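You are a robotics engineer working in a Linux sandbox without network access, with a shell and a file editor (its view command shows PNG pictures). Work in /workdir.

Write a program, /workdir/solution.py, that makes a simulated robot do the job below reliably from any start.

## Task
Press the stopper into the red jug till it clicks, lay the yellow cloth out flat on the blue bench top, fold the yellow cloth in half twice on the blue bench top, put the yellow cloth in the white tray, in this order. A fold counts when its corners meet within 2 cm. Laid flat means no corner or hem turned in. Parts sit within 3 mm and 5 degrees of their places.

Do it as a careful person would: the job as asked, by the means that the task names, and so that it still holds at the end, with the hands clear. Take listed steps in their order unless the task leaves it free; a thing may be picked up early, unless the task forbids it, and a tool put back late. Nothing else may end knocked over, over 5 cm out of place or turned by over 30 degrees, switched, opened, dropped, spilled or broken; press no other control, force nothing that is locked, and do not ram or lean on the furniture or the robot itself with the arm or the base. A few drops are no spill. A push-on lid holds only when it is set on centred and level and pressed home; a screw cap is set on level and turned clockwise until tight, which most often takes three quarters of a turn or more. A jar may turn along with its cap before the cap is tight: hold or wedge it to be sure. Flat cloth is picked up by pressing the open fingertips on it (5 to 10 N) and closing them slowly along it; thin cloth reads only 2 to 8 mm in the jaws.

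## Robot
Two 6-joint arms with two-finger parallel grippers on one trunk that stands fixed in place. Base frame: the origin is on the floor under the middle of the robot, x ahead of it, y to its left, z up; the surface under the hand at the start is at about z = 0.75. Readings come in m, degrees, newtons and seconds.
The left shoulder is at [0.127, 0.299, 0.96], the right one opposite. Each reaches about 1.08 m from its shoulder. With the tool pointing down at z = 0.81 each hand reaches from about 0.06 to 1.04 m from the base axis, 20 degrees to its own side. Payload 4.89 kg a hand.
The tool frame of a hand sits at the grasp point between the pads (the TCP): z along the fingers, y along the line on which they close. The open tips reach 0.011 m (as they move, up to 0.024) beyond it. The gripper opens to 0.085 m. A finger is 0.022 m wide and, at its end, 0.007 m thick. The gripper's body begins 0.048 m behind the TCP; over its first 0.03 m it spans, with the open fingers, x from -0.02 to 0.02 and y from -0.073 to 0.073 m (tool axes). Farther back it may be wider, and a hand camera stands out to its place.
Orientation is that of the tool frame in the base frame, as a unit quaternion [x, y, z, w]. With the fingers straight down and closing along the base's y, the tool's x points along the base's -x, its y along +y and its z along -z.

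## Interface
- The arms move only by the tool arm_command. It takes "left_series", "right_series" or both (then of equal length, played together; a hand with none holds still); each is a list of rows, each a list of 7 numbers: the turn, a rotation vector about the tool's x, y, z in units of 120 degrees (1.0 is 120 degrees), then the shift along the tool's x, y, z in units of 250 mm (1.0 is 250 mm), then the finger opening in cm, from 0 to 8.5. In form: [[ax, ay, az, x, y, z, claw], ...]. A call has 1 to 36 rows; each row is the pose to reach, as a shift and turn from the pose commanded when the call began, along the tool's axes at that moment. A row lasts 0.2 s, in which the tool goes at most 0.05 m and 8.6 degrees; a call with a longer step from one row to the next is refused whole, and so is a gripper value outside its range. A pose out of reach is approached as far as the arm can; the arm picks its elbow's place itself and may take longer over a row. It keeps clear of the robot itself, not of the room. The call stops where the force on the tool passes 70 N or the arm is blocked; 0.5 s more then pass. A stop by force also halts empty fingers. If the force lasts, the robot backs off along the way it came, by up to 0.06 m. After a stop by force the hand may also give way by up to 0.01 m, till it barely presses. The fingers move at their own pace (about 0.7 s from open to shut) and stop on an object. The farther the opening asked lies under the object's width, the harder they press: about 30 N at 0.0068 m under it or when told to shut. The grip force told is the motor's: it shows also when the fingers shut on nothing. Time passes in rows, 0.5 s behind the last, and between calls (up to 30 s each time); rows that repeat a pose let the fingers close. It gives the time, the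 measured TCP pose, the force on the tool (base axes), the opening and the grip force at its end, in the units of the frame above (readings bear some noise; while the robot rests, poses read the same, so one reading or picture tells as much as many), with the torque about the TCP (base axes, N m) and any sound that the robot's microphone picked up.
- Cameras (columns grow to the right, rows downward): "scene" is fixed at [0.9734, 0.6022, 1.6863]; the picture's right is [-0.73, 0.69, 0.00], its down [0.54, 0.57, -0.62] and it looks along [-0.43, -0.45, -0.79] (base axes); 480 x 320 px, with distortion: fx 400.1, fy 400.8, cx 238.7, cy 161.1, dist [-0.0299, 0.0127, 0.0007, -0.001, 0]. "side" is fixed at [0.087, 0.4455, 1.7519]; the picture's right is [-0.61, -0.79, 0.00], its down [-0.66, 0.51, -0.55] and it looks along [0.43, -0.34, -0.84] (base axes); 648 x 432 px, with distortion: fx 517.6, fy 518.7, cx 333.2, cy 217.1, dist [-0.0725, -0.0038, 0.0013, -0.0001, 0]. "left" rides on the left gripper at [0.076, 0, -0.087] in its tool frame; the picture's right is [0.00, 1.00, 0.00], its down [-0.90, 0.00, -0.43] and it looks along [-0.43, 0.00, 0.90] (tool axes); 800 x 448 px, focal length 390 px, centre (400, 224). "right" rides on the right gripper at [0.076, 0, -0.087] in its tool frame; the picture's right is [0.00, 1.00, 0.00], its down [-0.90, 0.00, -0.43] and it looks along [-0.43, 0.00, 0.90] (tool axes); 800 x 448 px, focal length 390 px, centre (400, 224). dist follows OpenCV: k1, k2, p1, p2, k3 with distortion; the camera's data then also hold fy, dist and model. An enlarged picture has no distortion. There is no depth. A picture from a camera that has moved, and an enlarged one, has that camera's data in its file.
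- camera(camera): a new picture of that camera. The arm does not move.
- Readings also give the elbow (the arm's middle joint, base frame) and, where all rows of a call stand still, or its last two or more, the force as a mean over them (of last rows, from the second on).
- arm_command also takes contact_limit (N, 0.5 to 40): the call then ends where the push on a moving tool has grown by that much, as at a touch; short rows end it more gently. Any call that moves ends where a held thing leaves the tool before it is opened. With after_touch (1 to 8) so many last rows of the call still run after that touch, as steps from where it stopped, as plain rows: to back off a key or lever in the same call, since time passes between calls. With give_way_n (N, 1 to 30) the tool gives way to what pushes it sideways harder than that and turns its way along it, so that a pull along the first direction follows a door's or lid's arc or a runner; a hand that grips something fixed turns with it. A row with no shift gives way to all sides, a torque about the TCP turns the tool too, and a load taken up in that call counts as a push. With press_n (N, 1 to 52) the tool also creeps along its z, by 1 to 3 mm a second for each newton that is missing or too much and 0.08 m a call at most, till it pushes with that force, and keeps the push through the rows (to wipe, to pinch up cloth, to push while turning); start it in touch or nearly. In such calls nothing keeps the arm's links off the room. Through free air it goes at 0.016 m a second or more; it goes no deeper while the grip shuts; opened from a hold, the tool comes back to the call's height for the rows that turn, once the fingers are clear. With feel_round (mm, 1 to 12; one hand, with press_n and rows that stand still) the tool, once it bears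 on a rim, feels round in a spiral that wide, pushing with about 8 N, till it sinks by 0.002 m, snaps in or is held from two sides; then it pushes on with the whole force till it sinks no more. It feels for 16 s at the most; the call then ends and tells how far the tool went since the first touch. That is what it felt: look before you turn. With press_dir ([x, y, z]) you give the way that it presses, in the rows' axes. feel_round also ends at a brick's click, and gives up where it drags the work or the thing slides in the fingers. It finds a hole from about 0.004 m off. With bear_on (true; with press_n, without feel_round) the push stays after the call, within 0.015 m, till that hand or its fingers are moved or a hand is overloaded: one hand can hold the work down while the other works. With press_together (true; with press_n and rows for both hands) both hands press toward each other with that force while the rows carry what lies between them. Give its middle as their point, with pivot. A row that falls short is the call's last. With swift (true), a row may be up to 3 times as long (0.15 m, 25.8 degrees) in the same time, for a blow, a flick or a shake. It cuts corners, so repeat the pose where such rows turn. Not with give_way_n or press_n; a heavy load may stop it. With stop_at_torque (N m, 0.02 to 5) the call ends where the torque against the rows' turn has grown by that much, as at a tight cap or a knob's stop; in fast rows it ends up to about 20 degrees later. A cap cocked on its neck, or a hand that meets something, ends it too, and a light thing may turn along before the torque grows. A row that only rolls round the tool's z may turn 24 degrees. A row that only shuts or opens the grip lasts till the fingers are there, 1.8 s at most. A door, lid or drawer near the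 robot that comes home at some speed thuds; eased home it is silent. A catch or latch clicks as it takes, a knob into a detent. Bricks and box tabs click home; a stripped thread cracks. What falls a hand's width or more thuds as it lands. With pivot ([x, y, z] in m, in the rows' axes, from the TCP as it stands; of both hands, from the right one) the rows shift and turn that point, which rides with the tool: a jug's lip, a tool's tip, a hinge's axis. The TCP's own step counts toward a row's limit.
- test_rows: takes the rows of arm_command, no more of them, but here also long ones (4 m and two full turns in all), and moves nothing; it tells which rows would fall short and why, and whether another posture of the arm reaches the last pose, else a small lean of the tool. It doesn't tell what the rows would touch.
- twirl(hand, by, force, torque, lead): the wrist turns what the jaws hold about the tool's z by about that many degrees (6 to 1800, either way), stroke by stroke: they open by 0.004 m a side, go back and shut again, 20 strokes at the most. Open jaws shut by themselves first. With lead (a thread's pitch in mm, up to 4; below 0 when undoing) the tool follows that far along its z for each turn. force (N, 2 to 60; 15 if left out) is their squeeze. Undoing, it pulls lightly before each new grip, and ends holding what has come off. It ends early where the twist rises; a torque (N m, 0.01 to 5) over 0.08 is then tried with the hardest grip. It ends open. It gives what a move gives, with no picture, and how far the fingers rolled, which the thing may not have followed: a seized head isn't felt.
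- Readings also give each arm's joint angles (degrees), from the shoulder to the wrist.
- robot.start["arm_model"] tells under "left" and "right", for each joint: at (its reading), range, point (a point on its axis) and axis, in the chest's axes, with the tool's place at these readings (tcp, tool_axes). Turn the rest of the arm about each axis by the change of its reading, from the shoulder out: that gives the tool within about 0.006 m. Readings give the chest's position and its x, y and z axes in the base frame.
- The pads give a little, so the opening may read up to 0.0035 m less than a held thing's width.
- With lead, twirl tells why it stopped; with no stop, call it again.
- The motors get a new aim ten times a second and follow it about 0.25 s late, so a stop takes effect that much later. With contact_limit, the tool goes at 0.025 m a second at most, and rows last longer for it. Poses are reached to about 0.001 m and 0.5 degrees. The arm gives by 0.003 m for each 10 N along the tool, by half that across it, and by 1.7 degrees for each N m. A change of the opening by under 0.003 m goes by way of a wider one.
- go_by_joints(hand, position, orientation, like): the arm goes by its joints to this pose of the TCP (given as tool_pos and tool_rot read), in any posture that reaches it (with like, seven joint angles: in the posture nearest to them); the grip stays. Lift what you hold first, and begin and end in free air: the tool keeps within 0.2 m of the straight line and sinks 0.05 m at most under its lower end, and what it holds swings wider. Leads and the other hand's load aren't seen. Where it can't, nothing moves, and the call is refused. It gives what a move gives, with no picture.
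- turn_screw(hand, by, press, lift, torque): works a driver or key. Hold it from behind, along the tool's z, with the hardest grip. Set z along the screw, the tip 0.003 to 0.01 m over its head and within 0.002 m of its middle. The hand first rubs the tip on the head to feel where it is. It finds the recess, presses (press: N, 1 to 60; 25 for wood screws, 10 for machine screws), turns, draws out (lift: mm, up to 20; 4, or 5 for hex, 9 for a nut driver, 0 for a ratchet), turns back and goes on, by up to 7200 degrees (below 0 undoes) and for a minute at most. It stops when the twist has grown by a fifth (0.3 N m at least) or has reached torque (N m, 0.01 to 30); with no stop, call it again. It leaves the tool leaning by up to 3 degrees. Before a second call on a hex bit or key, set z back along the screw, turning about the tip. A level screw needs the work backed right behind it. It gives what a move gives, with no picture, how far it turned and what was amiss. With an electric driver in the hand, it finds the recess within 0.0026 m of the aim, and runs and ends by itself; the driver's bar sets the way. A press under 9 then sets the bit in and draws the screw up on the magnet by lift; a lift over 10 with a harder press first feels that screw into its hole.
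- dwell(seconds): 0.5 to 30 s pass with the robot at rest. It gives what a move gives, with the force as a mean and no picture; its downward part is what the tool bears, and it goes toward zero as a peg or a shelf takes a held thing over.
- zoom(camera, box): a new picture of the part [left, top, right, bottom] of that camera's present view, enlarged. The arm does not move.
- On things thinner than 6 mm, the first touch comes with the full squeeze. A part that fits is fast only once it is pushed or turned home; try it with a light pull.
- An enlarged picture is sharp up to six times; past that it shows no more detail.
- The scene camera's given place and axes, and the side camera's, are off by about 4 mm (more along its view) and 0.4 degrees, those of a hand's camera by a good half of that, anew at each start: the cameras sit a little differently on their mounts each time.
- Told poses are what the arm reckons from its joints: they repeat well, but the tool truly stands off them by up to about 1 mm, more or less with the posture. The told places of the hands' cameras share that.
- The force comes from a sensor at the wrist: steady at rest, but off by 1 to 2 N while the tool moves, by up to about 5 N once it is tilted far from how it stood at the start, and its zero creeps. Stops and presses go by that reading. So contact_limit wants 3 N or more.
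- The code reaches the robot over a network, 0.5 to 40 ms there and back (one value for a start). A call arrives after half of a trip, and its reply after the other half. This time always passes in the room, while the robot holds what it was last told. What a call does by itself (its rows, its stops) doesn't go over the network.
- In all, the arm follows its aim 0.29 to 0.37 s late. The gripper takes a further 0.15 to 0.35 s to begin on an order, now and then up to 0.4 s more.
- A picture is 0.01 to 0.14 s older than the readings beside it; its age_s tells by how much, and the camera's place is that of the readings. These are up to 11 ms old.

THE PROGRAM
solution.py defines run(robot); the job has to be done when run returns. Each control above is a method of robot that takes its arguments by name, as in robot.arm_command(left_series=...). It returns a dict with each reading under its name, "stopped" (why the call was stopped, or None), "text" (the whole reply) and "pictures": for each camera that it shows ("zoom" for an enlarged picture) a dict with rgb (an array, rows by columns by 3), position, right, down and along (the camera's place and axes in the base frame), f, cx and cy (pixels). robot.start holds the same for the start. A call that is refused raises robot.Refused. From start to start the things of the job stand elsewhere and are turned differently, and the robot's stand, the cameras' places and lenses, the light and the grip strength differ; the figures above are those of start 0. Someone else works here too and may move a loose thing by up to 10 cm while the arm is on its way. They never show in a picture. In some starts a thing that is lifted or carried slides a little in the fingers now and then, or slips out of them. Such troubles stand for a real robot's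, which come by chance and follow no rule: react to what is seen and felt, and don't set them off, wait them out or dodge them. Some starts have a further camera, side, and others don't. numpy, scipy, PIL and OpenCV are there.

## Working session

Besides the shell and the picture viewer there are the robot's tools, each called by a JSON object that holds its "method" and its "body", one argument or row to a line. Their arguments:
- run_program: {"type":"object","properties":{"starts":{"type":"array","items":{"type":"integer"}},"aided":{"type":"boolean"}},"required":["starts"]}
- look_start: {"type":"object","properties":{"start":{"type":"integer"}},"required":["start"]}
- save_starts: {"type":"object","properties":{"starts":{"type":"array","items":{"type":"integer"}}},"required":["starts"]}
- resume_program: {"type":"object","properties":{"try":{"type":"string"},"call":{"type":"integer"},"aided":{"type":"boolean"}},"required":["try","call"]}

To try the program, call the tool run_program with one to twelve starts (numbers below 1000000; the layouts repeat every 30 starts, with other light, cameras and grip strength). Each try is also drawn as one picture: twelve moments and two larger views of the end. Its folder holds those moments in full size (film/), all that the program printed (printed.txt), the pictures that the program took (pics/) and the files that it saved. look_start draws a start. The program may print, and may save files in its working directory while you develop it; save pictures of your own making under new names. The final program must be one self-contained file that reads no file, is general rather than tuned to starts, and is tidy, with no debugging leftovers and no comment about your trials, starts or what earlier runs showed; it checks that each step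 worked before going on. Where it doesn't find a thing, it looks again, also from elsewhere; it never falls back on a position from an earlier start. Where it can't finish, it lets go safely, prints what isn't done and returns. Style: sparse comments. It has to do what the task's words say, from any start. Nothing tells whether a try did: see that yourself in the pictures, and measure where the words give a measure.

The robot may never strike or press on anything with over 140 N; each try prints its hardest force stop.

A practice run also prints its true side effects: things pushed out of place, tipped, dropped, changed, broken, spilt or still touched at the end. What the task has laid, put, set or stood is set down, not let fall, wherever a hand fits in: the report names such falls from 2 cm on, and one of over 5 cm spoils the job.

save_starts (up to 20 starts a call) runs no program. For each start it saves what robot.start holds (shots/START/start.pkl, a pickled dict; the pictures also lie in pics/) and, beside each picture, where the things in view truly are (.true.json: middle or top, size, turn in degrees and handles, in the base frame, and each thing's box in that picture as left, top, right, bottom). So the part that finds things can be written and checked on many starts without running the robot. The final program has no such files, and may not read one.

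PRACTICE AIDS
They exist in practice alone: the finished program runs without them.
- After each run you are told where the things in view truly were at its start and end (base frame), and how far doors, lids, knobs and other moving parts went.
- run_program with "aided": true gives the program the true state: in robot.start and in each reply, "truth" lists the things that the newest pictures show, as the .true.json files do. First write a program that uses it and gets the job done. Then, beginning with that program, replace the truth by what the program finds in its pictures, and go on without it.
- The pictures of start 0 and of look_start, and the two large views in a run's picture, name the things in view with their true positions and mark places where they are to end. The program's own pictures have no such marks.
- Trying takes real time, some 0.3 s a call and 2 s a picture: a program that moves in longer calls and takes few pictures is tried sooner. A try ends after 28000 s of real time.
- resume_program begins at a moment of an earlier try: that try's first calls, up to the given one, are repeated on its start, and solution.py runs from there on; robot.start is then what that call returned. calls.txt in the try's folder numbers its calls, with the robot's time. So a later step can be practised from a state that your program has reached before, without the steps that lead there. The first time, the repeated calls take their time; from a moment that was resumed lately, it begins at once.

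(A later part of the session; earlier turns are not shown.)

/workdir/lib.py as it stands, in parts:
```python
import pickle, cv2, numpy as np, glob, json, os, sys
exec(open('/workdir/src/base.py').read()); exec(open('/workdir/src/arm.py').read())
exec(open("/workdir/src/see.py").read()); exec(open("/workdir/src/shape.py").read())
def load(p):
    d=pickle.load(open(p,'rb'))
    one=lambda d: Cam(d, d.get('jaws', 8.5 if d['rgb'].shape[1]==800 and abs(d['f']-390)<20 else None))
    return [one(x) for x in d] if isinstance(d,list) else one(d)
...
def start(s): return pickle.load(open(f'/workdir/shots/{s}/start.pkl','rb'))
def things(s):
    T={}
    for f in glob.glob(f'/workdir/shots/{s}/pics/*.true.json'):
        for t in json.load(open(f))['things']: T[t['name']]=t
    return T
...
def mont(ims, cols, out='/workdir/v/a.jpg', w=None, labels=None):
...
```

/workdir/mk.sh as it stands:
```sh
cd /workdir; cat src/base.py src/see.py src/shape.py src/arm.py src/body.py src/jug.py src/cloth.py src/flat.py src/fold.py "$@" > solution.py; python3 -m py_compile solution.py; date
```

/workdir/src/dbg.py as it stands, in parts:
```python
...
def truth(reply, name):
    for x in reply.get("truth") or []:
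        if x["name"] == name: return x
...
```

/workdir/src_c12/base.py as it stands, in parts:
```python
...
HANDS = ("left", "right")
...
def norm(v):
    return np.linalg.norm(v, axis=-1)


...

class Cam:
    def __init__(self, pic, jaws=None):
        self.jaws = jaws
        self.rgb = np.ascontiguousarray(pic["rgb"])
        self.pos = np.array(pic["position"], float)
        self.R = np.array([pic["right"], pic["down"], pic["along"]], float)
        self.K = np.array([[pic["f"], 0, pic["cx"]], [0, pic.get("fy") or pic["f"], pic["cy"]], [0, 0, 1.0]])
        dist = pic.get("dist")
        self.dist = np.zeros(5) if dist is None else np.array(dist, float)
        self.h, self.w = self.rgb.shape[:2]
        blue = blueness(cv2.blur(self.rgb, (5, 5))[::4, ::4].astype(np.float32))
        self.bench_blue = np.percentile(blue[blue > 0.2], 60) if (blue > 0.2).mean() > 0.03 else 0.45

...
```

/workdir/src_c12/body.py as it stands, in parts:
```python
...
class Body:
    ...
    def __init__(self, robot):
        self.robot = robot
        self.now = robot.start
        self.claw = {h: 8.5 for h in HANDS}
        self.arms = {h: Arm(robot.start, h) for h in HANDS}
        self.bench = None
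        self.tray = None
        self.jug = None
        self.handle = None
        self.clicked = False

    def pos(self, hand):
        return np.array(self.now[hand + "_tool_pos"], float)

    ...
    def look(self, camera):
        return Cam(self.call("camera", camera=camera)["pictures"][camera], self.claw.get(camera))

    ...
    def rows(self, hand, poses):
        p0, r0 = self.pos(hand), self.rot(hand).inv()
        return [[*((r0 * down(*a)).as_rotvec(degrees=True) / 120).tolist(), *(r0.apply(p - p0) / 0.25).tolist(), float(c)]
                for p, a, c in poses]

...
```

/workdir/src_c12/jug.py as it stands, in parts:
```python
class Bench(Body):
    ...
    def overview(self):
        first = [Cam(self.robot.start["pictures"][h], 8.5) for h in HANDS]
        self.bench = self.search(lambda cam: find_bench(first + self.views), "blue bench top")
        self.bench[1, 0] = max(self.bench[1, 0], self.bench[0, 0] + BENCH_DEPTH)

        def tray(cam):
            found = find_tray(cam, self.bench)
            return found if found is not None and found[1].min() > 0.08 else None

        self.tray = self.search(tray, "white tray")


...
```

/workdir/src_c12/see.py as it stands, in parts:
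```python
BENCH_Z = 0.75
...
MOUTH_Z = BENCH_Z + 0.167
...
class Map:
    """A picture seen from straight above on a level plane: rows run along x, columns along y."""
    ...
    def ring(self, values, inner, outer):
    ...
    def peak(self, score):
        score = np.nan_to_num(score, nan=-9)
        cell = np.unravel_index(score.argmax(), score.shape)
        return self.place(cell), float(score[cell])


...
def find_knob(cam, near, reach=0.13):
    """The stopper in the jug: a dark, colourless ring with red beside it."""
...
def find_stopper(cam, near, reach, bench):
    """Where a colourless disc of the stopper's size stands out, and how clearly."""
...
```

View /workdir/v/a.jpg

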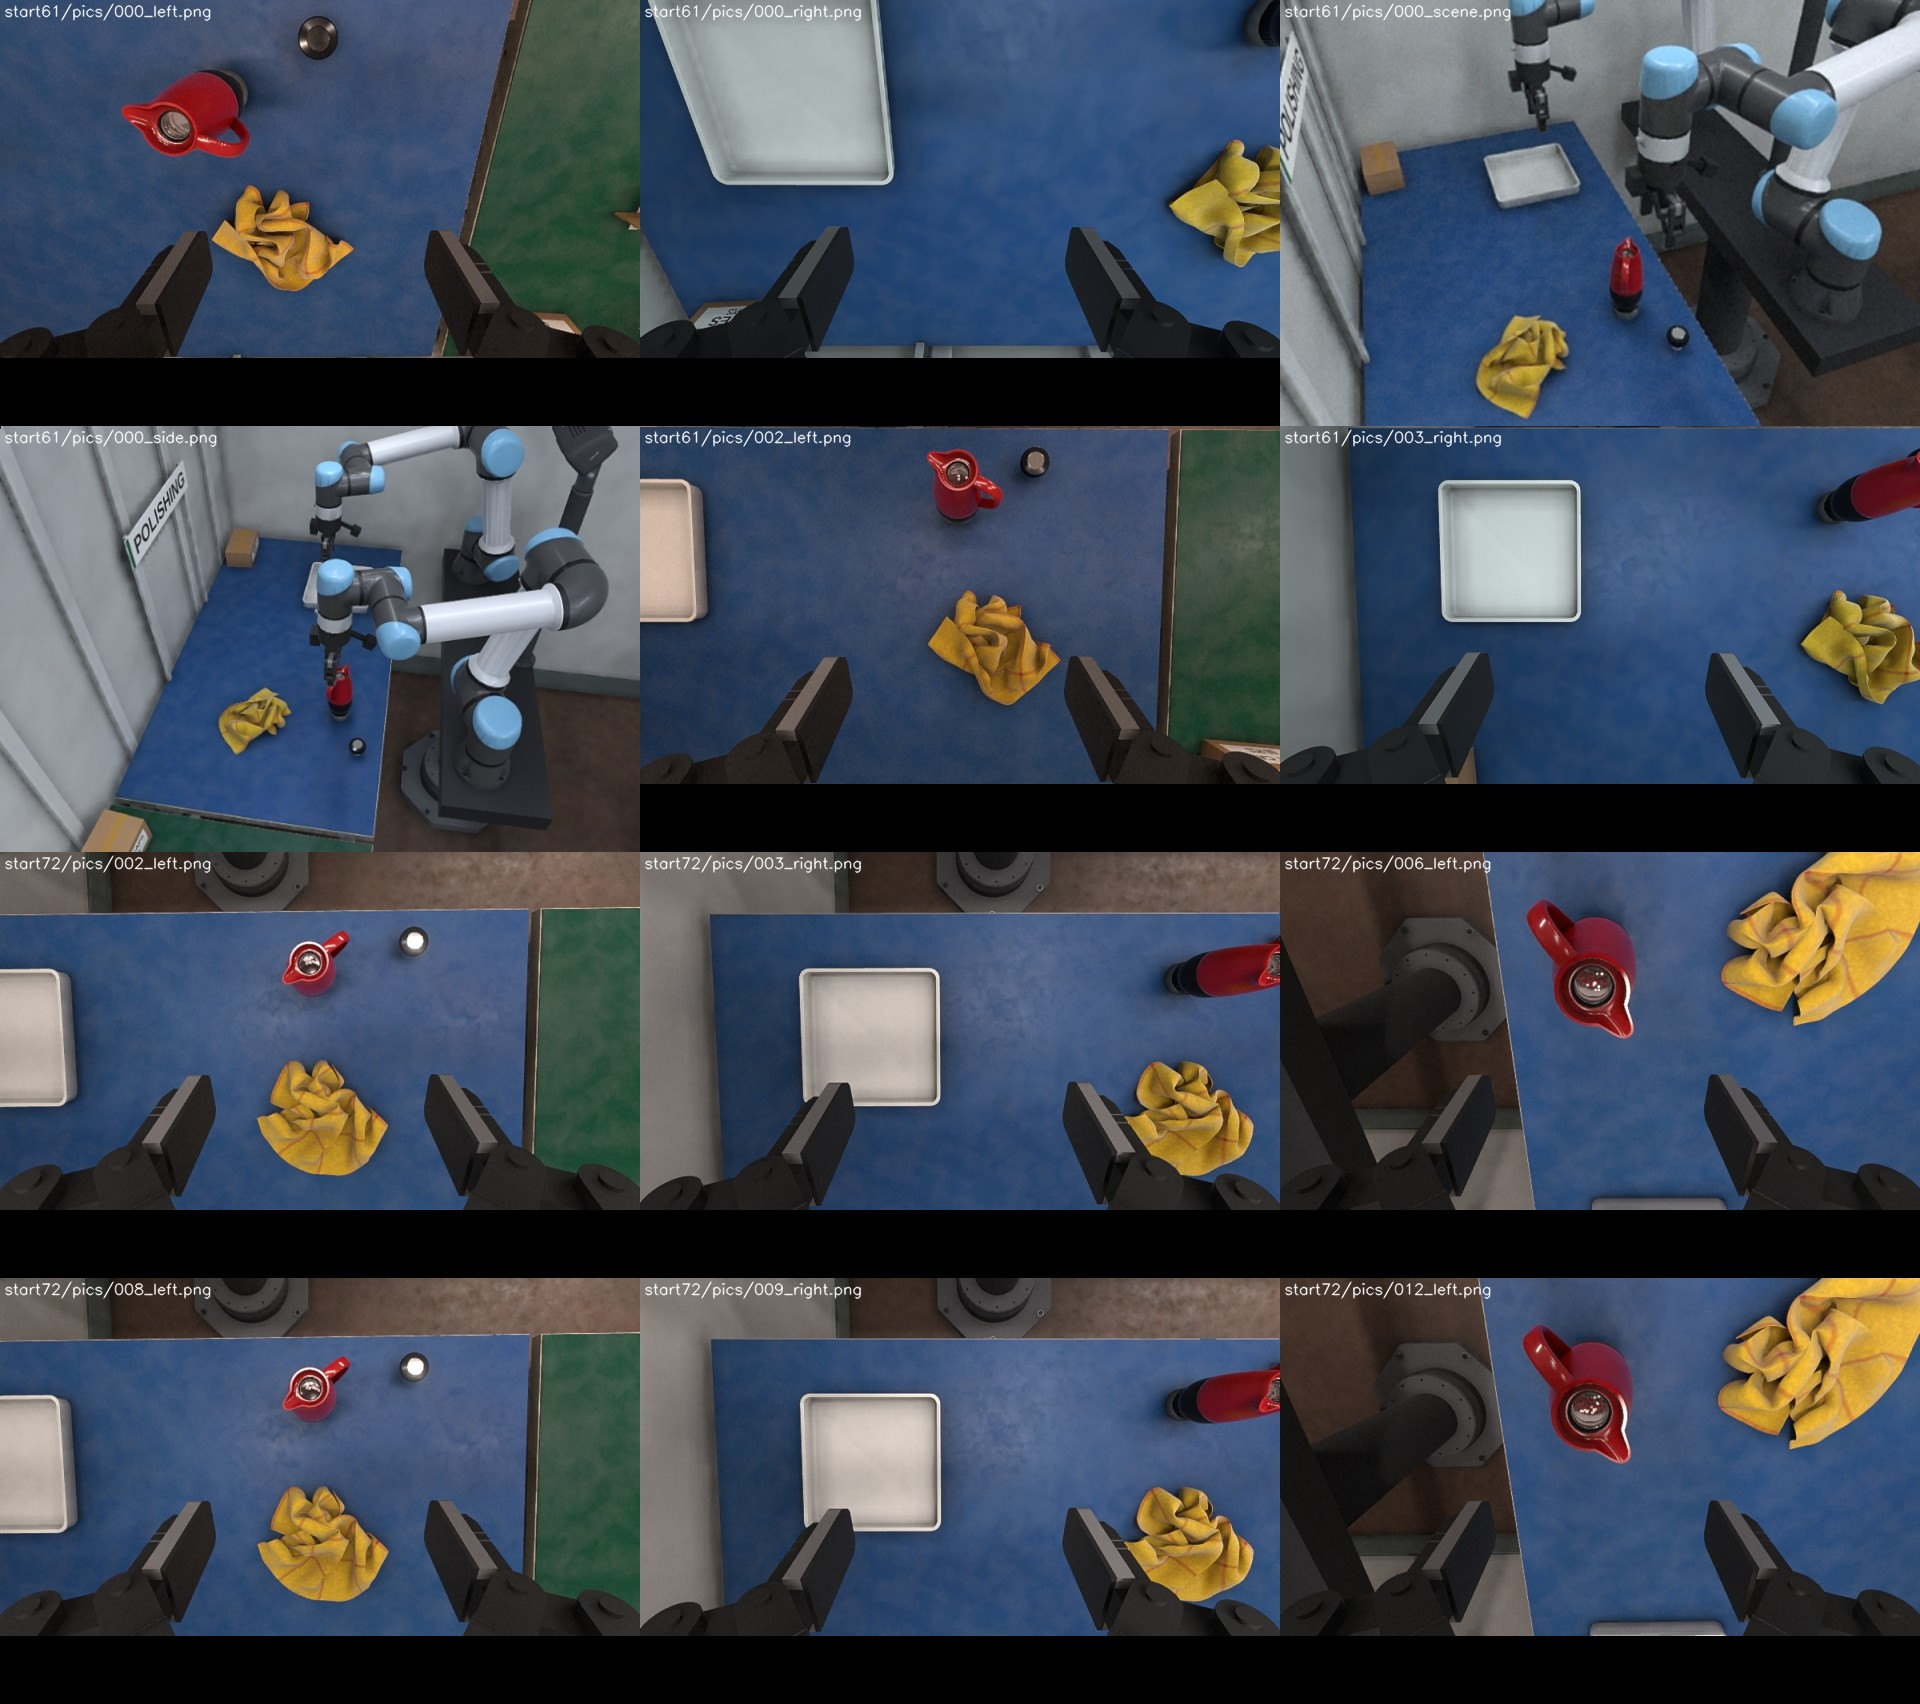

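```bash
cd /workdir && cat > t34.py <<'E'
from lib import *
def png(f):
    j=json.load(open(f[:-4]+'.json')); j['rgb']=cv2.imread(f)[:,:,::-1]; return Cam(j,8.5)
if __name__=='__main__':
  print(json.load(open('runs/091_start61/pics/002_left.json')))
  c=png('runs/091_start61/pics/002_left.png'); T=things(1); cc=np.array(T['blue bench top']['top'][:2]); bench=np.array([cc-[.345,.605],cc+[.345,.605]])
  print(find_stopper(c,bench.mean(0),(bench[1]-bench[0])/2,bench), c.bench_blue)
  m=Map(c,(0.397,0.396),0.05,0.005,BENCH_Z+.034); print((m.red*100).astype(int)[5:16,5:16]); print((m.yellow*100).astype(int)[5:16,5:16]); print((m.blue*100).astype(int)[1:20,1:20])
  c=png('runs/091_start72/pics/006_left.png'); m=Map(c,(0.526,0.279),0.04,0.004,MOUTH_Z); red=np.clip(m.red,0,.5)/.5; print((m.red*100).astype(int))
  m=Map(c,(0.526,0.279),0.1,0.001,MOUTH_Z); red=np.clip(m.red,0,.5)/.5;print(m.peak(m.ring(red,.016,.024)-m.ring(red,0,.014)))
E
python3 t34.py; ls runs | wc -l; ls shots | wc -l; du -sh runs
```

```text
{'position': [0.6035, 0.2701, 1.3083], 'right': [-0.0037, 1.0, 0.0039], 'down': [0.9981, 0.0035, 0.0611], 'along': [0.061, 0.0041, -0.9981], 'f': 389.8, 'cx': 400.0, 'cy': 224.0, 'age_s': 0.113}
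(array([0.4  , 0.394]), 0.5012133121490479) 0.43809524
[[-44 -41 -40 -38 -38 -37 -38 -40 -41 -39 -38]
 [-43 -43 -41 -33 -18   0  -3 -35 -40 -39 -38]
 [-42 -39 -27  14  16  14  14  11 -32 -38 -39]
 [-41 -34  13  11  14  14  13  15  11 -33 -38]
 [-37   6  21  14  14  14  15  13  15 -21 -38]
 [-42   9  17  15  15  16  14  15  14   5 -34]
 [-48   8  16  15  15  14  15  13  16  -7 -36]
 [-52  -6  11  10  14  15  16  13  16 -22 -39]
 [-44 -28   9  12  11  13  12  10   9 -33 -39]
 [-43 -54 -23   8  11  12  10   9 -33 -37 -38]
 [-42 -44 -47 -47 -28 -25 -41 -38 -36 -38 -39]]
[[  0   0 -40 -38 -38 -37 -38   0   0 -39 -38]
 [  0   0   0 -33 -18   0  -3 -35   0 -39 -38]
 [  0 -39 -27  14  22  21  21  11 -32 -38 -39]
 [  0 -34  15  16  21  21  21  23  11 -33 -38]
 [-37   6  18  20  23  24  23  22  25 -21 -38]
 [  0   8  25  22  22  23  23  22  20   5 -34]
 [  0   8  21  22  22  22  22  21  22  -7 -36]
 [  0  -6  14  15  22  22  22  20  16 -22   0]
 [  0   0  10  14  17  20  16  13   9 -33   0]
 [  0   0 -23  10  13  15  14   9 -33 -37 -38]
 [  0   0   0   0 -28 -25   0 -38 -36   0   0]]
[[ 97 101 102 101  97  98 100  99 100  94  98  97  90  88  84  91  97 103  99]
 [ 93  94  98  97  93  92  93  99  98  97  92  95  89  93  90  94  99 100  98]
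 [ 88  90  93  92  93  87  90  91  93  94  91  95  92  97  91  97  99 102 101]
 [ 98  97  93  91  92  89  91  91  88  91  93  94  95  96  93  92  96  98 101]
 [ 97 102  99 101 100  93  92  88  88  85  88  93  94  90  88  90  93  94  95]
 [ 99  99  96  96  98  98  94  77  41  -2   7  79  91  90  88  90  95  94  95]
 [ 93  94  98  97  97  89  62 -34 -53 -50 -48 -25  75  88  89  91  94  92  92]
 [ 93  94 100  95  94  79 -36 -38 -48 -49 -47 -53 -25  76  88  89  94  96  93]
 [ 96  94  92  92  85 -15 -57 -47 -52 -54 -53 -50 -58  48  88  90  89  87  85]
 [ 85  90  92  84  97 -21 -59 -52 -51 -53 -53 -50 -46 -12  78  84  83  83  84]
 [ 85  89  88  85 100 -19 -48 -51 -51 -50 -51 -47 -51  17  84  84  81  82  84]
 [ 82  85  91  96 100  15 -32 -36 -51 -52 -51 -47 -37  51  89  88  85  83  81]
 [ 87  84  93  93  98  65 -24 -33 -40 -47 -37 -31 -20  77  89  89  91  89  84]
 [ 87  85  92  95  96 104  53 -24 -31 -35 -32 -22  77  85  87  91  90  88  84]
 [ 83  85  86  93  96  97  98  98  64  58  93  88  83  88  89  88  88  88  89]
 [ 81  77  86  92  93  92  94  89  85  88  83  76  83  84  86  89  86  87  84]
 [ 82  82  86  87  96  92  94  88  80  78  77  80  81  87  87  91  90  89  88]
 [ 85  85  90  90  96  94  88  81  74  73  75  79  82  85  84  84  88  90  87]
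 [ 84  88  95  87  91  93  85  80  76  75  71  76  79  83  81  84  85  89  87]]
[[-45 -44 -46 -47 -49 -48 -47 -47 -43 -44 -47 -48 -45 -45 -43 -43 -45 -45 -43 -42 -43]
 [-47 -46 -45 -45 -46 -47 -46 -44 -44 -44 -44 -47 -46 -46 -43 -45 -46 -45 -44 -42 -41]
 [-47 -47 -47 -49 -48 -46 -44 -43 -43 -43 -44 -46 -44 -43 -41 -43 -44 -44 -43 -41 -41]
 [-46 -48 -47 -49 -50 -49 -46 -45 -44 -44 -45 -43 -42 -42 -42 -41 -42 -44 -44 -40 -41]
 [-48 -48 -47 -46 -48 -48 -47 -46 -45 -44 -45 -43 -45 -45 -41 -33 -43 -43 -45 -42 -40]
 [-49 -49 -48 -45 -46 -48 -47 -44 -43 -41 -42 -41 -39  64  79  78  61 -42 -43 -42 -44]
 [-51 -48 -47 -45 -46 -46 -44 -42 -40 -41 -41  13  70  71  51  76  78  26 -40 -39 -42]
 [-50 -49 -48 -46 -46 -44 -41 -41 -40 -37  70  74  72  70  58  69  66  36 -40 -38 -39]
 [-46 -16  60  72  76  58  24  21  15  76  78  76  65  68  67  63  83  30 -42 -40 -39]
 [ 67  74  67  72  82  80  78  73  74  76  78  62  50  54  83  84  69 -41 -42 -42 -40]
 [ 70  71  75  70  55  69  72  77  81  79  37  71  73  82  84  80 -41 -41 -42 -41 -40]
 [ 75  71  38  28  17  23  22  68  70  74  69  78  78  85  82 -39 -44 -44 -41 -41 -39]
 [ 75  48  13  15  12  28  44  30  65  81  53  54  55  51  41 -42 -46 -43 -43 -43 -41]
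 [ 26  11  13  11  16  53  47  19  60  81  56  53  53  49  48  -3 -48 -42 -41 -41 -40]
 [ 48   9  15  11  29  53  42  20  55  75  60  54  55  50  49  24 -50 -41 -40 -38 -38]
 [ 52  10  14  11   7  57  26  16  63  77  58  56  56  51  49  22 -48 -41 -39 -41 -43]
 [ 58  25  13  12  29  57  24  30  69  82  52  55  53  51  47   8 -42 -38 -37 -40 -42]
 [ 38  58  37  16  14  28  25  70  60  69  50  53  51  46  41 -34 -37 -35 -35 -37 -40]
 [ 79  78  74  60  45  56  75  67  81  47  50  49  46  40  19 -42 -42 -37 -33 -34 -38]
 [ 82  84  84  81  81  78  59  68  44  44  45  39  34  20 -36 -38 -39 -38 -36 -36 -40]
 [  1   2   0   1   0   5  53  38  38  37  28  21  -5 -36 -39 -39 -34 -38 -38 -40 -41]]
(array([0.542, 0.255]), 0.49348482489585876)
190
30
7.2G	runs
```

```bash
cd /workdir && cat > t35.py <<'E'
from t34 import *
seen=set(); rows=[]
def fingers(c):
    a=np.r_[c.rgb[310:370,215:245].reshape(-1,3),c.rgb[310:370,555:585].reshape(-1,3)].astype(float); return a.mean(0)
for d in sorted(glob.glob('runs/*'))[::-1]:
    s=int(d.split('start')[1])
    if s in seen or not os.path.exists(d+'/pics/003_right.png') or not os.path.exists(d+'/pics/000_right.png'): continue
    c=png(d+'/pics/003_right.png'); c0=png(d+'/pics/000_right.png')
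    if abs(c.pos[2]-1.308)>.01: continue
    seen.add(s); T=things(s%30); cc=np.array(T['blue bench top']['top'][:2])
    m=Map(c,cc+[-.13,-.32],0.05,0.005); w=np.median(m.rgb.reshape(-1,3),0); f=fingers(c0); f1=fingers(c)
    m=Map(c,cc+[-.13,-.08],0.05,0.005); b=np.median(m.rgb.reshape(-1,3),0)
    rows.append([s,w[0]/w[1],w[2]/w[1],f[0]/f[1],f[2]/f[1],f1[0]/f1[1],f1[2]/f1[1],b[0]/b[1],b[2]/b[1],f[1],w[1]])
R=np.array(rows); print(len(R)); print(R[:12].round(2)); print('mean',R.mean(0),'sd',R.std(0))
for k in (1,2): print('tray after finger balance sd',(R[:,k]/R[:,k+2]).std(),(R[:,k]/R[:,k+2]).mean(),(R[:,k]/R[:,k+4]).std(), 'bench',(R[:,k+6]/R[:,k+2]).std())
E
python3 t35.py; ls runs | awk -F_ '{print $1}' | uniq -c | tail -50 | tr '\n' ' '
```

```text
67
[[ 98.     1.     0.99   0.98   1.06   0.98   1.05   0.7    1.48  36.72 210.17]
 [ 72.     1.05   0.96   1.03   1.03   1.05   1.01   0.8    1.37  33.61 182.45]
 [ 67.     1.03   0.97   1.01   1.06   1.     1.06   0.77   1.39  31.3  189.62]
 [ 61.     0.95   1.     0.9    1.1    0.91   1.07   0.71   1.42  37.12 209.81]
 [ 56.     0.97   1.04   0.94   1.14   0.95   1.12   0.72   1.5   38.56 222.  ]
 [ 55.     1.02   0.94   0.98   1.05   1.     1.02   0.79   1.32  31.4  206.72]
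 [ 53.     0.96   1.     0.93   1.08   0.94   1.07   0.67   1.49  35.14 189.98]
 [ 51.     1.04   0.96   1.02   1.05   1.03   1.02   0.75   1.41  36.75 181.08]
 [ 50.     1.01   0.97   0.99   1.03   1.     1.02   0.72   1.43  40.6  228.67]
 [ 49.     0.93   1.03   0.9    1.1    0.91   1.09   0.69   1.49  36.85 166.69]
 [ 48.     0.99   0.99   0.96   1.07   0.96   1.07   0.69   1.49  38.43 194.94]
 [ 47.     1.04   0.95   1.04   1.     1.04   1.     0.71   1.44  40.91 186.98]]
mean [ 34.149   1.003   0.988   0.973   1.08    0.983   1.059   0.733   1.435  35.941 195.578] sd [21.544  0.036  0.032  0.047  0.05   0.046  0.044  0.037  0.056  5.237 23.06 ]
tray after finger balance sd 0.01798285650148243 1.0316037686023023 0.01430960256803711 bench 0.03412519374664109
tray after finger balance sd 0.022478242494657973 0.915922850104768 0.016778944126593684 bench 0.05002657145947908
      1 042       1 043       1 044       1 045       1 046       1 047       1 048       1 049       1 050       1 051       1 052       1 053       1 054       1 055       1 056       1 057       1 058       1 059       1 060       6 061       1 062       1 063       1 064       1 065       1 066       6 067       1 068       1 069       1 070       1 071       6 072       1 073       1 074       1 075       1 076       1 077       1 078       1 079       1 080       1 081       1 082       1 083       1 084       1 085       1 086       1 087       1 088       1 089       1 090       4 091 
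```

```bash
cd /workdir && python3 - <<'E'
s=open('src/base.py').read()
s=s.replace('''class Cam:
    def __init__(self, pic, jaws=None):
        self.jaws = jaws
        self.rgb = np.ascontiguousarray(pic["rgb"])
''','''def white_balance(pic):
    """Gains that take out a hand camera's colour cast, judged by the grey of the open fingers."""
    grey = np.r_[pic["rgb"][310:370, 215:245], pic["rgb"][310:370, 555:585]].mean((0, 1))
    return np.clip(np.array([0.975, 1.0, 1.075]) * grey[1] / grey, 0.8, 1.25)


class Cam:
    def __init__(self, pic, jaws=None, gains=1.0):
        self.jaws = jaws
        self.rgb = np.clip(pic["rgb"] * gains + 0.5, 0, 255).astype(np.uint8)
''')
open('src/base.py','w').write(s)
s=open('src/body.py').read()
s=s.replace('''        self.bench = None
        self.tray = None
''','''        self.gains = {h: white_balance(robot.start["pictures"][h]) for h in HANDS}
        self.bench = None
        self.tray = None
''')
s=s.replace('''["pictures"][camera], self.claw.get(camera))''','''["pictures"][camera], self.claw.get(camera), self.gains.get(camera, 1.0))''')
s=s.replace('''[Cam(self.robot.start["pictures"][h], 8.5) for h in HANDS]''','''[Cam(self.robot.start["pictures"][h], 8.5, self.gains[h]) for h in HANDS]''')
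open('src/body.py','w').write(s)
E
cat > t36.py <<'E'
from lib import *
def raw(f):
    j=json.load(open(f[:-4]+'.json')); j['rgb']=cv2.imread(f)[:,:,::-1]; return j
def mouth(cam,near,top):
    m=Map(cam,near,.16,.001,MOUTH_Z); red=np.clip(m.red,0,top)/top
    return m.peak(m.ring(red,.016,.024)-m.ring(red,0,.014))
seen=set(); M=[]; S=[]
for d in sorted(glob.glob('runs/*'))[::-1]:
    s=int(d.split('start')[1])
    if s in seen or not os.path.exists(d+'/pics/002_left.png') or not os.path.exists(d+'/pics/000_left.png') or not os.path.exists(d+'/truth.jsonl'): continue
    if abs(raw(d+'/pics/002_left.png')['position'][2]-1.308)>.01: continue
    seen.add(s); g=white_balance(raw(d+'/pics/000_left.png')); T=things(s%30); cc=np.array(T['blue bench top']['top'][:2]); bench=np.array([cc-[.345,.605],cc+[.345,.605]])
    TT={}
    for l in list(open(d+'/truth.jsonl'))[:4]:
        for t in json.loads(l)['truth']: TT.setdefault(t['name'],t)
    p=raw(d+'/pics/002_left.png'); r=[find_stopper(Cam(p,8.5,G),bench.mean(0),(bench[1]-bench[0])/2,bench) for G in (1.0,g)]
    st=TT.get('small black stopper'); S.append((s,r[0][1],r[1][1],norm(r[1][0]-st['middle'][:2]) if st else -1,*g))
    for f in sorted(glob.glob(d+'/pics/*_left.png'))[1:12]:
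        p=raw(f)
        if abs(p['position'][2]-1.117)<.004 and 'small red jug' in TT:
            near=np.array(TT['small red jug']['middle'][:2]); c0,c=Cam(p,8.5),Cam(p,8.5,g)
            M.append((s,int(f.split('/')[-1][:3]),mouth(c0,near,.5)[1],mouth(c,near,.5)[1],mouth(c,near,.7)[1],find_knob(c0,near)[1],find_knob(c,near)[1]))
S=np.array(S); M=np.array(M); np.set_printoptions(threshold=9999,precision=2)
print(S[S[:,1].argsort()][:14]); print(S[S[:,2].argsort()][:10]); print(len(M))
pos=M[(M[:,2]>.45)]; neg=M[M[:,2]<=.45]
print('pos',len(pos)); print(pos[pos[:,4].argsort()][:8]); print(pos[(-pos[:,6]).argsort()][:4]); print('neg',len(neg)); print(neg[(-neg[:,4]).argsort()][:8]); print(neg[neg[:,6].argsort()][:10])
E
time python3 t36.py
```

```text
Traceback (most recent call last):
  File "/workdir/t36.py", line 17, in <module>
    st=TT.get('small black stopper'); S.append((s,r[0][1],r[1][1],norm(r[1][0]-st['middle'][:2]) if st else -1,*g))
                                                                               ~~^^^^^^^^^^
KeyError: 'middle'

real	0m0.529s
user	0m0.629s
sys	0m0.095s
```

```bash
cd /workdir && python3 -c "
from lib import *
fs=['runs/091_start67/hover178left.pkl','runs/091_start67/hover179right.pkl','runs/091_start98/hover333left.pkl','runs/091_start98/hover334right.pkl']
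fs+=[sorted(glob.glob('runs/091_start67/view17*.pkl'))[0],sorted(glob.glob('runs/091_start98/view32*.pkl'))[-1]]
mont([(lambda c:(c[0] if isinstance(c,list) else c).rgb)(load(f)) for f in fs],2,w=800,labels=fs)"; grep -E "^\[" runs/091_start98/log.txt | grep -v "corner\|edges" | cut -c1-220 | head -90
```

```text
[11.8 12s c14] neck [0.7714 0.1421] [0.7604 0.1584] 0.34808486700057983
[17.7 16s c16] neck [0.7691 0.1452] [0.7786 0.1414] 0.3199162483215332
[28.1 24s c23] mouth [-0.0006  0.001 ]
[32.0 29s c25] touch -0.000300000000000078
[37.6 34s c29] neck None [0.7707 0.1471] 0.9775862097740173
[42.8 38s c32] top 0.9742 True
[43.9 39s c33] STOPPERED
[45.1 40s c35] neck None [0.7703 0.1468] 0.9610427021980286
[52.4 46s c41] REP jug slid 0.0569 0.0547
[55.0 48s c43] jug down 0.0047999999999999154
[58.8 51s c47] neck None [0.709 0.147] 0.9574734568595886
[67.7 57s c54] REP jug slid 0.0569 0.0516
[69.5 59s c56] jug down 0.01739999999999997
[73.3 61s c60] neck None [0.6182 0.1464] 0.977894127368927
[92.8 76s c78] REP jug slid 0.0569 0.0516
[94.7 78s c80] jug down 0.017100000000000004
[98.5 81s c84] neck None [0.5941 0.5027] 0.9805311560630798
[108.5 89s c91] jug down 9.999999999998899e-05
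[112.4 92s c95] neck None [0.5913 0.566 ] 0.9266989827156067
[118.2 98s c100] view 0.2947204277121853 (True, array([0.9224, 0.266 ]))
[118.2 99s c100] trail left [0.84   0.2328] 0.42120297466516526
[135.7 138s c107] pinched [(0.0017, 33.7)]
[136.9 142s c108] lifted [(0.0017, 34.0)] None
[152.3 182s c114] view 0.3217375807529516 (True, array([0.6983, 0.0968]))
[152.3 184s c114] spread [1. 0.] [0.8067 0.1851] [ 0.6826 -0.0579] [0.82 0.04] [True, False]
[167.0 218s c119] pinched [(0.0019, 13.9), (0.012, 29.8)]
[168.2 223s c120] lifted [(0.0019, 13.5), (0.0115, 28.3)] None
[173.8 240s c122] taut 0.26673899227522024
[178.2 253s c123] laid [(0.0019, 13.5), (0.0115, 28.1)]
[186.8 264s c129] view 0.4632924927600801 (True, array([0.8693, 0.0822]))
[188.5 266s c131] view 0.4500423256850077 (True, array([0.8679, 0.0826]))
[188.5 267s c131] spread [-1. -0.] [0.843  0.2383] [ 0.8604 -0.0829] [0.89 0.01] [True, False]
[203.7 306s c136] pinched [(0.0072, 24.4), (0.0029, 5.9)]
[205.1 311s c137] lifted [(0.0012, 3.9), (0.0024, 5.4)] None
[211.3 332s c139] taut 0.36890494710697497
[215.7 347s c140] laid [(0.0, 0.0), (0.0024, 5.0)]
[223.7 358s c146] view 0.288313655602584 (True, array([ 0.7266, -0.0905]))
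[225.8 360s c148] view 0.2861127199821786 (True, array([ 0.7264, -0.0881]))
[225.8 362s c148] spread [1. 0.] [ 0.6342 -0.0469] [ 0.9061 -0.0579] [-0.1   0.81] [False, True]
[245.6 403s c155] pinched [(0.0031, 33.7), (0.0019, 34.2)]
[246.8 408s c156] lifted [(0.0031, 34.0), (0.0019, 33.2)] None
[253.1 433s c158] taut 0.26485356331376775
[257.5 453s c159] laid [(0.0031, 32.9), (0.0019, 33.4)]
[265.9 465s c165] view 0.411450211628425 (True, array([0.869 , 0.1533]))
[267.8 467s c167] view 0.40118511918021826 (True, array([0.8684, 0.1529]))
[267.8 478s c167] no spread
[280.2 485s c169] view 0.40138115393183327 (True, array([0.8686, 0.1526]))
[280.2 485s c169] trail left [0.8319 0.2758] 0.8184500849415154
[290.6 509s c174] pinched [(0.0031, 34.1)]
[291.9 515s c175] lifted [(0.0024, 34.2)] None
[308.1 569s c181] view 0.33921140565827573 (True, array([0.6882, 0.1404]))
[308.1 569s c181] spread [1. 0.] [0.7939 0.1864] [ 0.7528 -0.0676] [0.56 0.57] [True, False]
[325.5 618s c188] pinched [(0.0019, 32.2), (0.0, 22.5)]
[326.7 622s c189] lifted [(0.0019, 32.0), (0.0, 22.2)] None
[330.9 635s c192] no spread
[335.6 639s c194] view 0.32943640008910663 (True, array([0.6932, 0.1367]))
[335.6 640s c194] trail left [0.7553 0.192 ] 0.3996465020769407
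[348.4 674s c199] pinched [(0.0024, 11.0)]
[349.6 680s c200] lifted [(0.0024, 11.4)] None
[364.5 728s c206] view 0.36822454889730444 (True, array([0.7159, 0.0867]))
[364.5 736s c206] no spread
[373.9 742s c208] view 0.36888393851637324 (True, array([0.7158, 0.0868]))
[373.9 742s c208] trail left [0.6859 0.1895] 0.7124516341660418
[386.7 769s c213] pinched [(0.0036, 13.6)]
[387.9 772s c214] lifted [(0.0024, 9.7)] None
[401.2 806s c219] view 0.4405346402316773 (True, array([0.7135, 0.1335]))
[401.2 806s c219] spread [1. 0.] [0.6078 0.2709] [0.8065 0.0421] [0.93 0.68] [True, True]
[417.7 851s c226] pinched [(0.0024, 33.6), (0.0, 27.7)]
[418.9 856s c227] lifted [(0.0024, 34.0), (0.0, 27.6)] None
[422.9 869s c230] no spread
[427.8 874s c232] view 0.41026509244820664 (True, array([0.7093, 0.144 ]))
[427.8 874s c232] spread [-1. -0.] [0.6035 0.2812] [ 0.7065 -0.0422] [0.75 0.5 ] [True, False]
[441.5 916s c237] pinched [(0.0024, 13.1), (0.0041, 7.8)]
[442.7 921s c238] lifted [(0.0024, 13.6), (0.0031, 4.2)] None
[448.5 945s c240] taut 0.3115029052834018
[452.9 962s c241] laid [(0.0024, 12.0), (0.0019, 34.1)]
[459.4 970s c245] view 0.4519759411895744 (True, array([0.6182, 0.0881]))
[461.1 972s c247] view 0.4493116507017152 (True, array([0.6186, 0.0882]))
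[461.1 972s c247] spread [1. 0.] [0.5645 0.2517] [ 0.6759 -0.0332] [0.52 0.75] [False, True]
[475.4 1022s c252] pinched [(0.0029, 7.0), (0.0019, 6.1)]
[476.6 1028s c253] lifted [(0.0024, 4.7), (0.0019, 7.0)] None
[481.6 1047s c255] taut 0.2826044231784068
[486.9 1065s c256] laid [(0.0024, 4.5), (0.0019, 6.5)]
[494.6 1076s c260] view 0.6396257518378257 (True, array([0.8408, 0.0959]))
[496.3 1078s c262] view 0.6329694809534416 (True, array([0.8399, 0.0956]))
[496.3 1078s c262] spread [-1. -0.] [0.8511 0.2885] [0.6574 0.0599] [0.88 0.97] [True, True]
[510.1 1116s c267] pinched [(0.0019, 34.0), (0.0029, 6.5)]
[511.3 1122s c268] lifted [(0.0019, 33.5), (0.0019, 4.1)] None
[516.6 1140s c270] taut 0.30450558287164453
[521.1 1153s c271] laid [(0.0019, 33.7), (0.0019, 3.4)]
```

View /workdir/v/a.jpg

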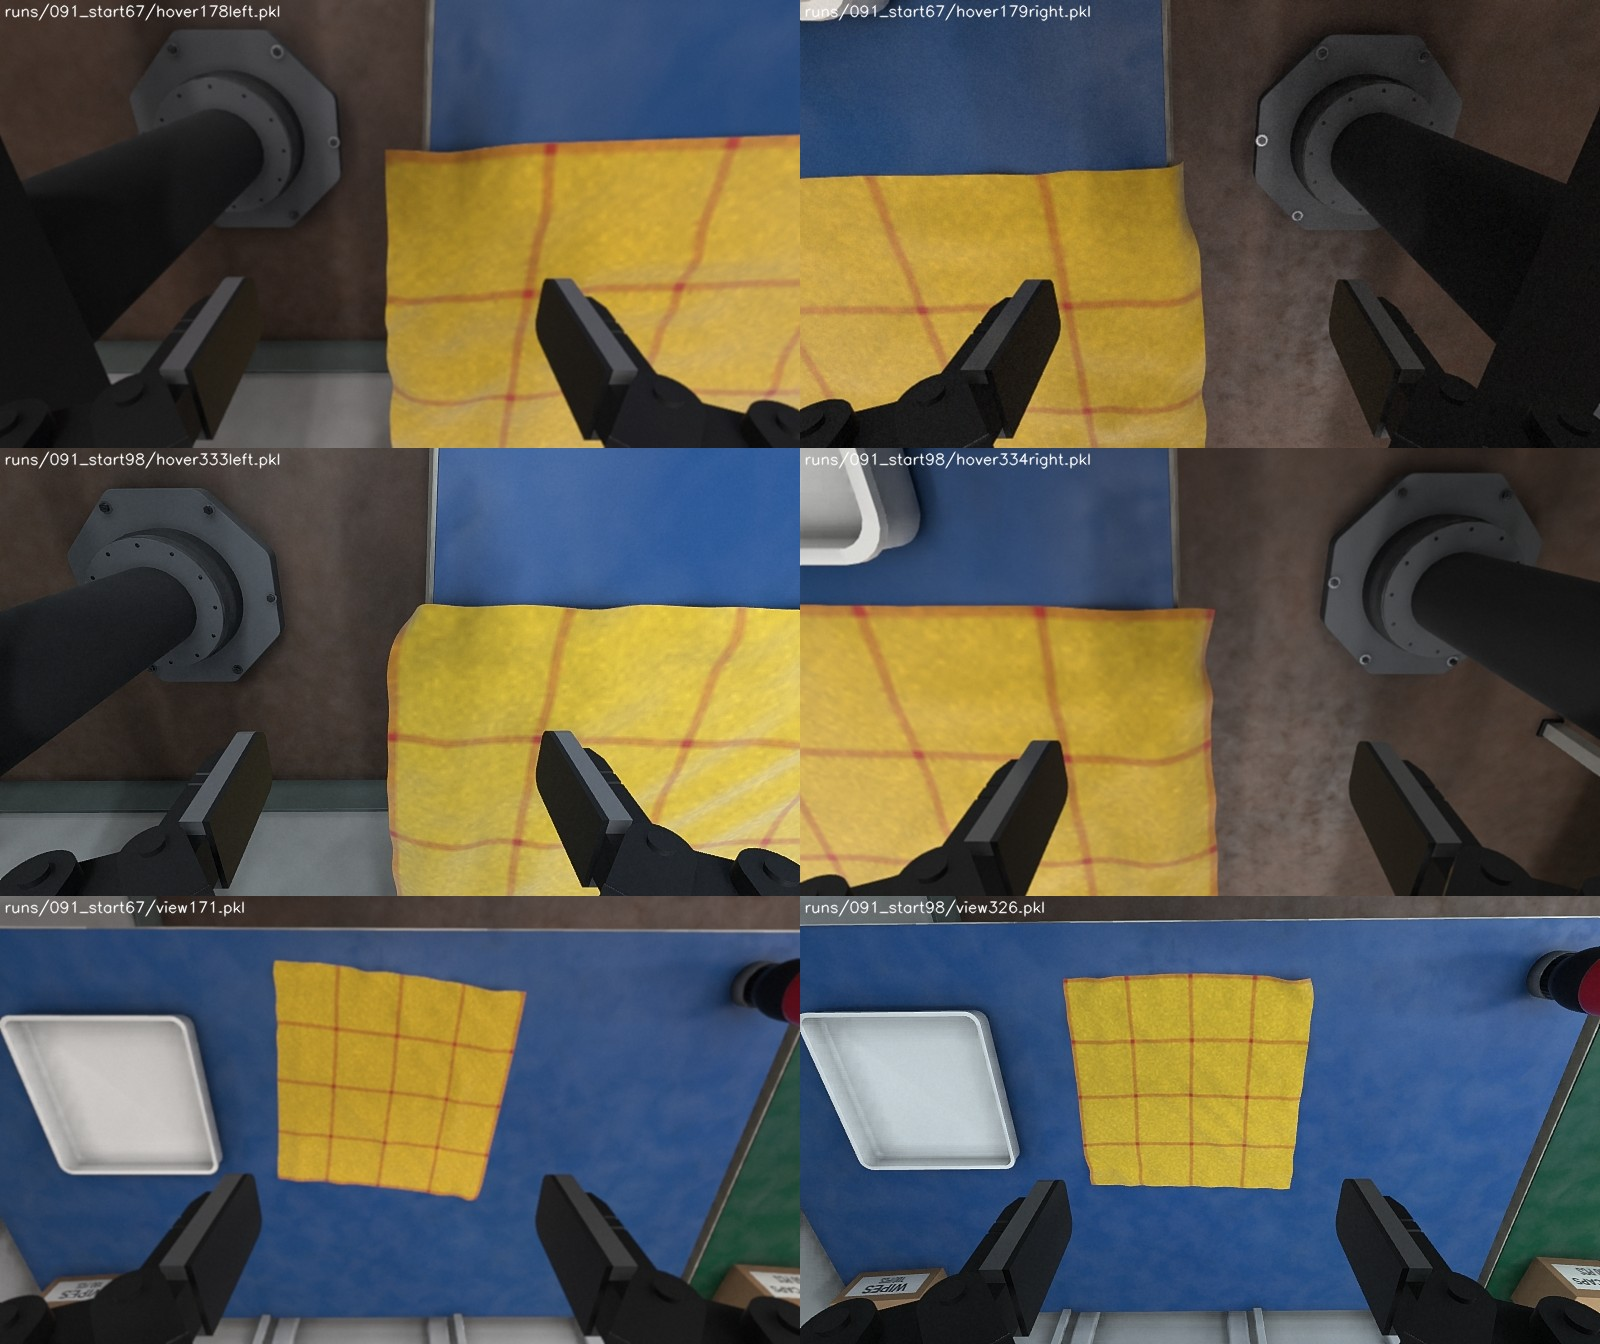

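```bash
cd /workdir && sed -i "s/for t in json.loads(l)\['truth'\]: TT.setdefault(t\['name'\],t)/for t in json.loads(l)['truth']: TT.setdefault(t['name'],dict(t,middle=t.get('middle',t.get('top',t.get('position')))))/" t36.py && head -c 900 runs/091_start67/truth.jsonl; echo; time python3 t36.py; grep -E "^\[" runs/072_start55/log.txt | grep -E "c12[5-8]\]|neck" | cut -c1-200 | head -12;  grep -E "^\[" runs/072_start51/log.txt | grep -E "c10[5-8]\]|neck" | cut -c1-200 | head -12
```

```text
{"call": 1, "name": "arm_command", "truth": [{"name": "small red jug", "centre": [0.455, 0.174, 0.842], "size": [0.101, 0.072, 0.184], "yaw": -161.0, "tilt": 0, "foot_top_z": [0.75, 0.934], "handles": [[0.499, 0.189, 0.894]]}, {"name": "small black stopper", "centre": [0.735, 0.472, 0.77], "size": [0.048, 0.048, 0.041], "yaw": 144.0, "tilt": 0, "foot_top_z": [0.75, 0.791]}, {"name": "yellow cloth", "centre": [0.66, 0.234, 0.772], "corners": [[0.786, 0.229, 0.766], [0.72, 0.346, 0.765], [0.558, 0.215, 0.751], [0.638, 0.141, 0.751]], "top_z": 0.814, "own_corners": [[0.592, 0.286, 0.781], [0.602, 0.154, 0.771], [0.602, 0.213, 0.812], [0.71, 0.306, 0.753]], "lies_open": 0.26}, {"name": "blue bench top", "top": [0.725, -0.02, 0.75], "size": [1.21, 0.69], "yaw": -90.0}, {"name": "tray", "top": [0.595, -0.34, 0.754], "size": [0.224, 0.224], "yaw": -90.0}]}
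{"call": 2, "name": "camera", "truth":
[6.2 8s c5] neck [0.4889 0.1647] [0.4767 0.178 ] 0.2755432724952698
[12.5 12s c7] neck [0.4904 0.1613] [0.5011 0.145 ] 0.23266083002090454
[35.5 35s c20] neck None [0.4879 0.165 ] 0.9900840520858765
[43.9 46s c26] neck None [0.4882 0.1651] 0.9901027679443359
[57.1 61s c33] neck None [0.3932 0.5175] 0.9933600425720215
[264.7 513s c127] view 0.9979950991312093 (True, array([0.5726, 0.0478]))
[264.7 513s c127] flat? -103:333 r2 t0 |m5 q0.9| -14:336 r3 t0 |m12 q0.0| 77:336 r3 t0 |m4 q0.5| 166:332 r3 t0 |m3 q0.8|
[264.7 513s c127] bias [0.8532 0.5215]
[264.7 513s c127] REP flat [332. 333. 314. 321.] [1. 1. 1. 1.] 1.0
[264.7 513s c127] fold [0.58  0.042] {'left': {'edge': array([0.6122, 0.2086]), 'out': array([0.2444, 0.9697]), 'xy': array([0.6083, 0.1931]), 'lean': 50, 'yaw': -104.1457881440674, 'beside': array([ 
[407.6 892s c199] neck None [0.393  0.5177] 0.9913858771324158
[420.2 906s c206] neck None [0.3262 0.0358] 0.0
[6.5 11s c5] neck [0.5459 0.1989] [0.5341 0.2139] 0.3675444722175598
[12.6 17s c7] neck [0.5439 0.2022] [0.4729 0.2049] 0.42259305715560913
[33.2 38s c20] neck None [0.5469 0.2004] 0.9863423705101013
[41.9 46s c26] neck None [0.5459 0.2002] 0.9908472299575806
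[55.2 59s c33] neck None [0.4908 0.5169] 0.951715350151062
[223.4 361s c107] view 0.9883181109378479 (True, array([0.64  , 0.0376]))
[223.4 361s c107] flat? -176:336 r1 t0 |m6 q0.6| -89:328 r2 t0 |m1 q0.8| 2:327 r4 t0 |m3 q0.6| 90:337 r1 t0 |m5 q0.7|
[223.4 361s c107] bias [-0.7299  0.6836]
[223.4 361s c107] REP flat [334. 329. 323. 332.] [1. 1. 1. 1.] 0.99
[223.4 361s c107] fold [0.58  0.039] {'left': {'edge': array([0.6319, 0.2034]), 'out': array([-0.0532,  0.9986]), 'xy': array([0.6327, 0.1874]), 'lean': 50, 'yaw': -86.95303379527604, 'beside': array(
[481.8 1000s c238] neck None [0.4903 0.5167] 0.9088018536567688
[494.3 1010s c245] neck None [0.5451 0.1993] 0.995232105255127Traceback (most recent call last):
  File "/workdir/t36.py", line 17, in <module>
    st=TT.get('small black stopper'); S.append((s,r[0][1],r[1][1],norm(r[1][0]-st['middle'][:2]) if st else -1,*g))
                                                                               ~~~~~~~~~~~~^^^^
TypeError: 'NoneType' object is not subscriptable

real	0m0.500s
user	0m0.622s
sys	0m0.064s
```

```bash
cd /workdir && sed -i "s/t.get('position')/t.get('centre')/" t36.py && time python3 t36.py
```

```text
[[98.    0.49  0.49  0.65  1.08  1.    0.96]
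 [68.    0.49  0.48  0.65  0.94  1.    1.06]
 [61.    0.5   0.97  0.    0.83  1.    1.15]
 [ 8.    0.5   0.49  0.66  0.92  1.    1.08]
 [ 7.    0.52  0.58  0.48  0.95  1.    1.02]
 [ 5.    0.58  0.55  0.48  1.12  1.    0.99]
 [67.    0.59  0.58  0.49  0.99  1.    0.98]
 [48.    0.6   0.64  0.25  1.    1.    1.03]
 [46.    0.64  0.95  0.    0.92  1.    1.09]
 [18.    0.64  0.75  0.25  1.    1.    1.08]
 [47.    0.75  0.95  0.    0.87  1.    1.15]
 [13.    0.87  0.94  0.    0.97  1.    1.02]
 [28.    0.87  0.85  0.    0.94  1.    1.01]
 [76.    0.91  0.99  0.    0.92  1.    1.06]]
[[68.    0.49  0.48  0.65  0.94  1.    1.06]
 [ 8.    0.5   0.49  0.66  0.92  1.    1.08]
 [98.    0.49  0.49  0.65  1.08  1.    0.96]
 [ 5.    0.58  0.55  0.48  1.12  1.    0.99]
 [ 7.    0.52  0.58  0.48  0.95  1.    1.02]
 [67.    0.59  0.58  0.49  0.99  1.    0.98]
 [48.    0.6   0.64  0.25  1.    1.    1.03]
 [18.    0.64  0.75  0.25  1.    1.    1.08]
 [28.    0.87  0.85  0.    0.94  1.    1.01]
 [14.    0.92  0.92  0.01  1.04  1.    0.91]]
196
pos 109
[[27.   30.    0.56  0.56  0.55  0.03  0.06]
 [72.    6.    0.49  0.61  0.65  0.19  0.27]
 [72.   12.    0.5   0.61  0.65  0.2   0.27]
 [72.   24.    0.5   0.61  0.65  0.19  0.27]
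 [72.   18.    0.49  0.61  0.65  0.2   0.27]
 [60.    9.    0.56  0.6   0.65  0.21  0.23]
 [ 2.    9.    0.63  0.61  0.66  0.24  0.23]
 [24.    9.    0.64  0.62  0.67  0.23  0.22]]
[[51.    9.    0.72  0.77  0.73  0.42  0.43]
 [21.    9.    0.76  0.8   0.76  0.38  0.43]
 [13.    6.    0.74  0.79  0.72  0.4   0.42]
 [ 4.    6.    0.71  0.73  0.71  0.4   0.41]]
neg 87
[[22.   29.    0.35  0.36  0.34  0.99  0.99]
 [25.   29.    0.36  0.36  0.32  0.99  0.99]
 [55.   26.    0.37  0.36  0.31  0.99  0.99]
 [55.   33.    0.37  0.36  0.31  0.99  0.99]
 [16.   29.    0.36  0.34  0.31  0.97  0.98]
 [ 4.   29.    0.35  0.35  0.31  0.98  0.98]
 [56.   26.    0.37  0.37  0.31  0.99  0.99]
 [ 9.   29.    0.37  0.35  0.3   0.99  0.99]]
[[67.   65.   -9.   -9.   -9.   -9.   -9.  ]
 [56.   51.   -9.   -9.   -9.   -9.   -9.  ]
 [56.   48.   -9.   -9.   -9.   -9.   -9.  ]
 [56.   42.   -9.   -9.   -9.   -9.   -9.  ]
 [55.   42.   -9.   -9.   -9.   -9.   -9.  ]
 [48.   47.   -9.   -9.   -9.   -9.   -9.  ]
 [47.   47.   -9.   -9.   -9.   -9.   -9.  ]
 [50.   43.    0.21  0.17  0.12 -9.   -9.  ]
 [49.   41.   -9.   -9.   -9.   -9.   -9.  ]
 [32.   41.   -9.   -9.   -9.   -9.   -9.  ]]
real	0m57.287s
user	0m52.831s
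sys	0m3.186s
```

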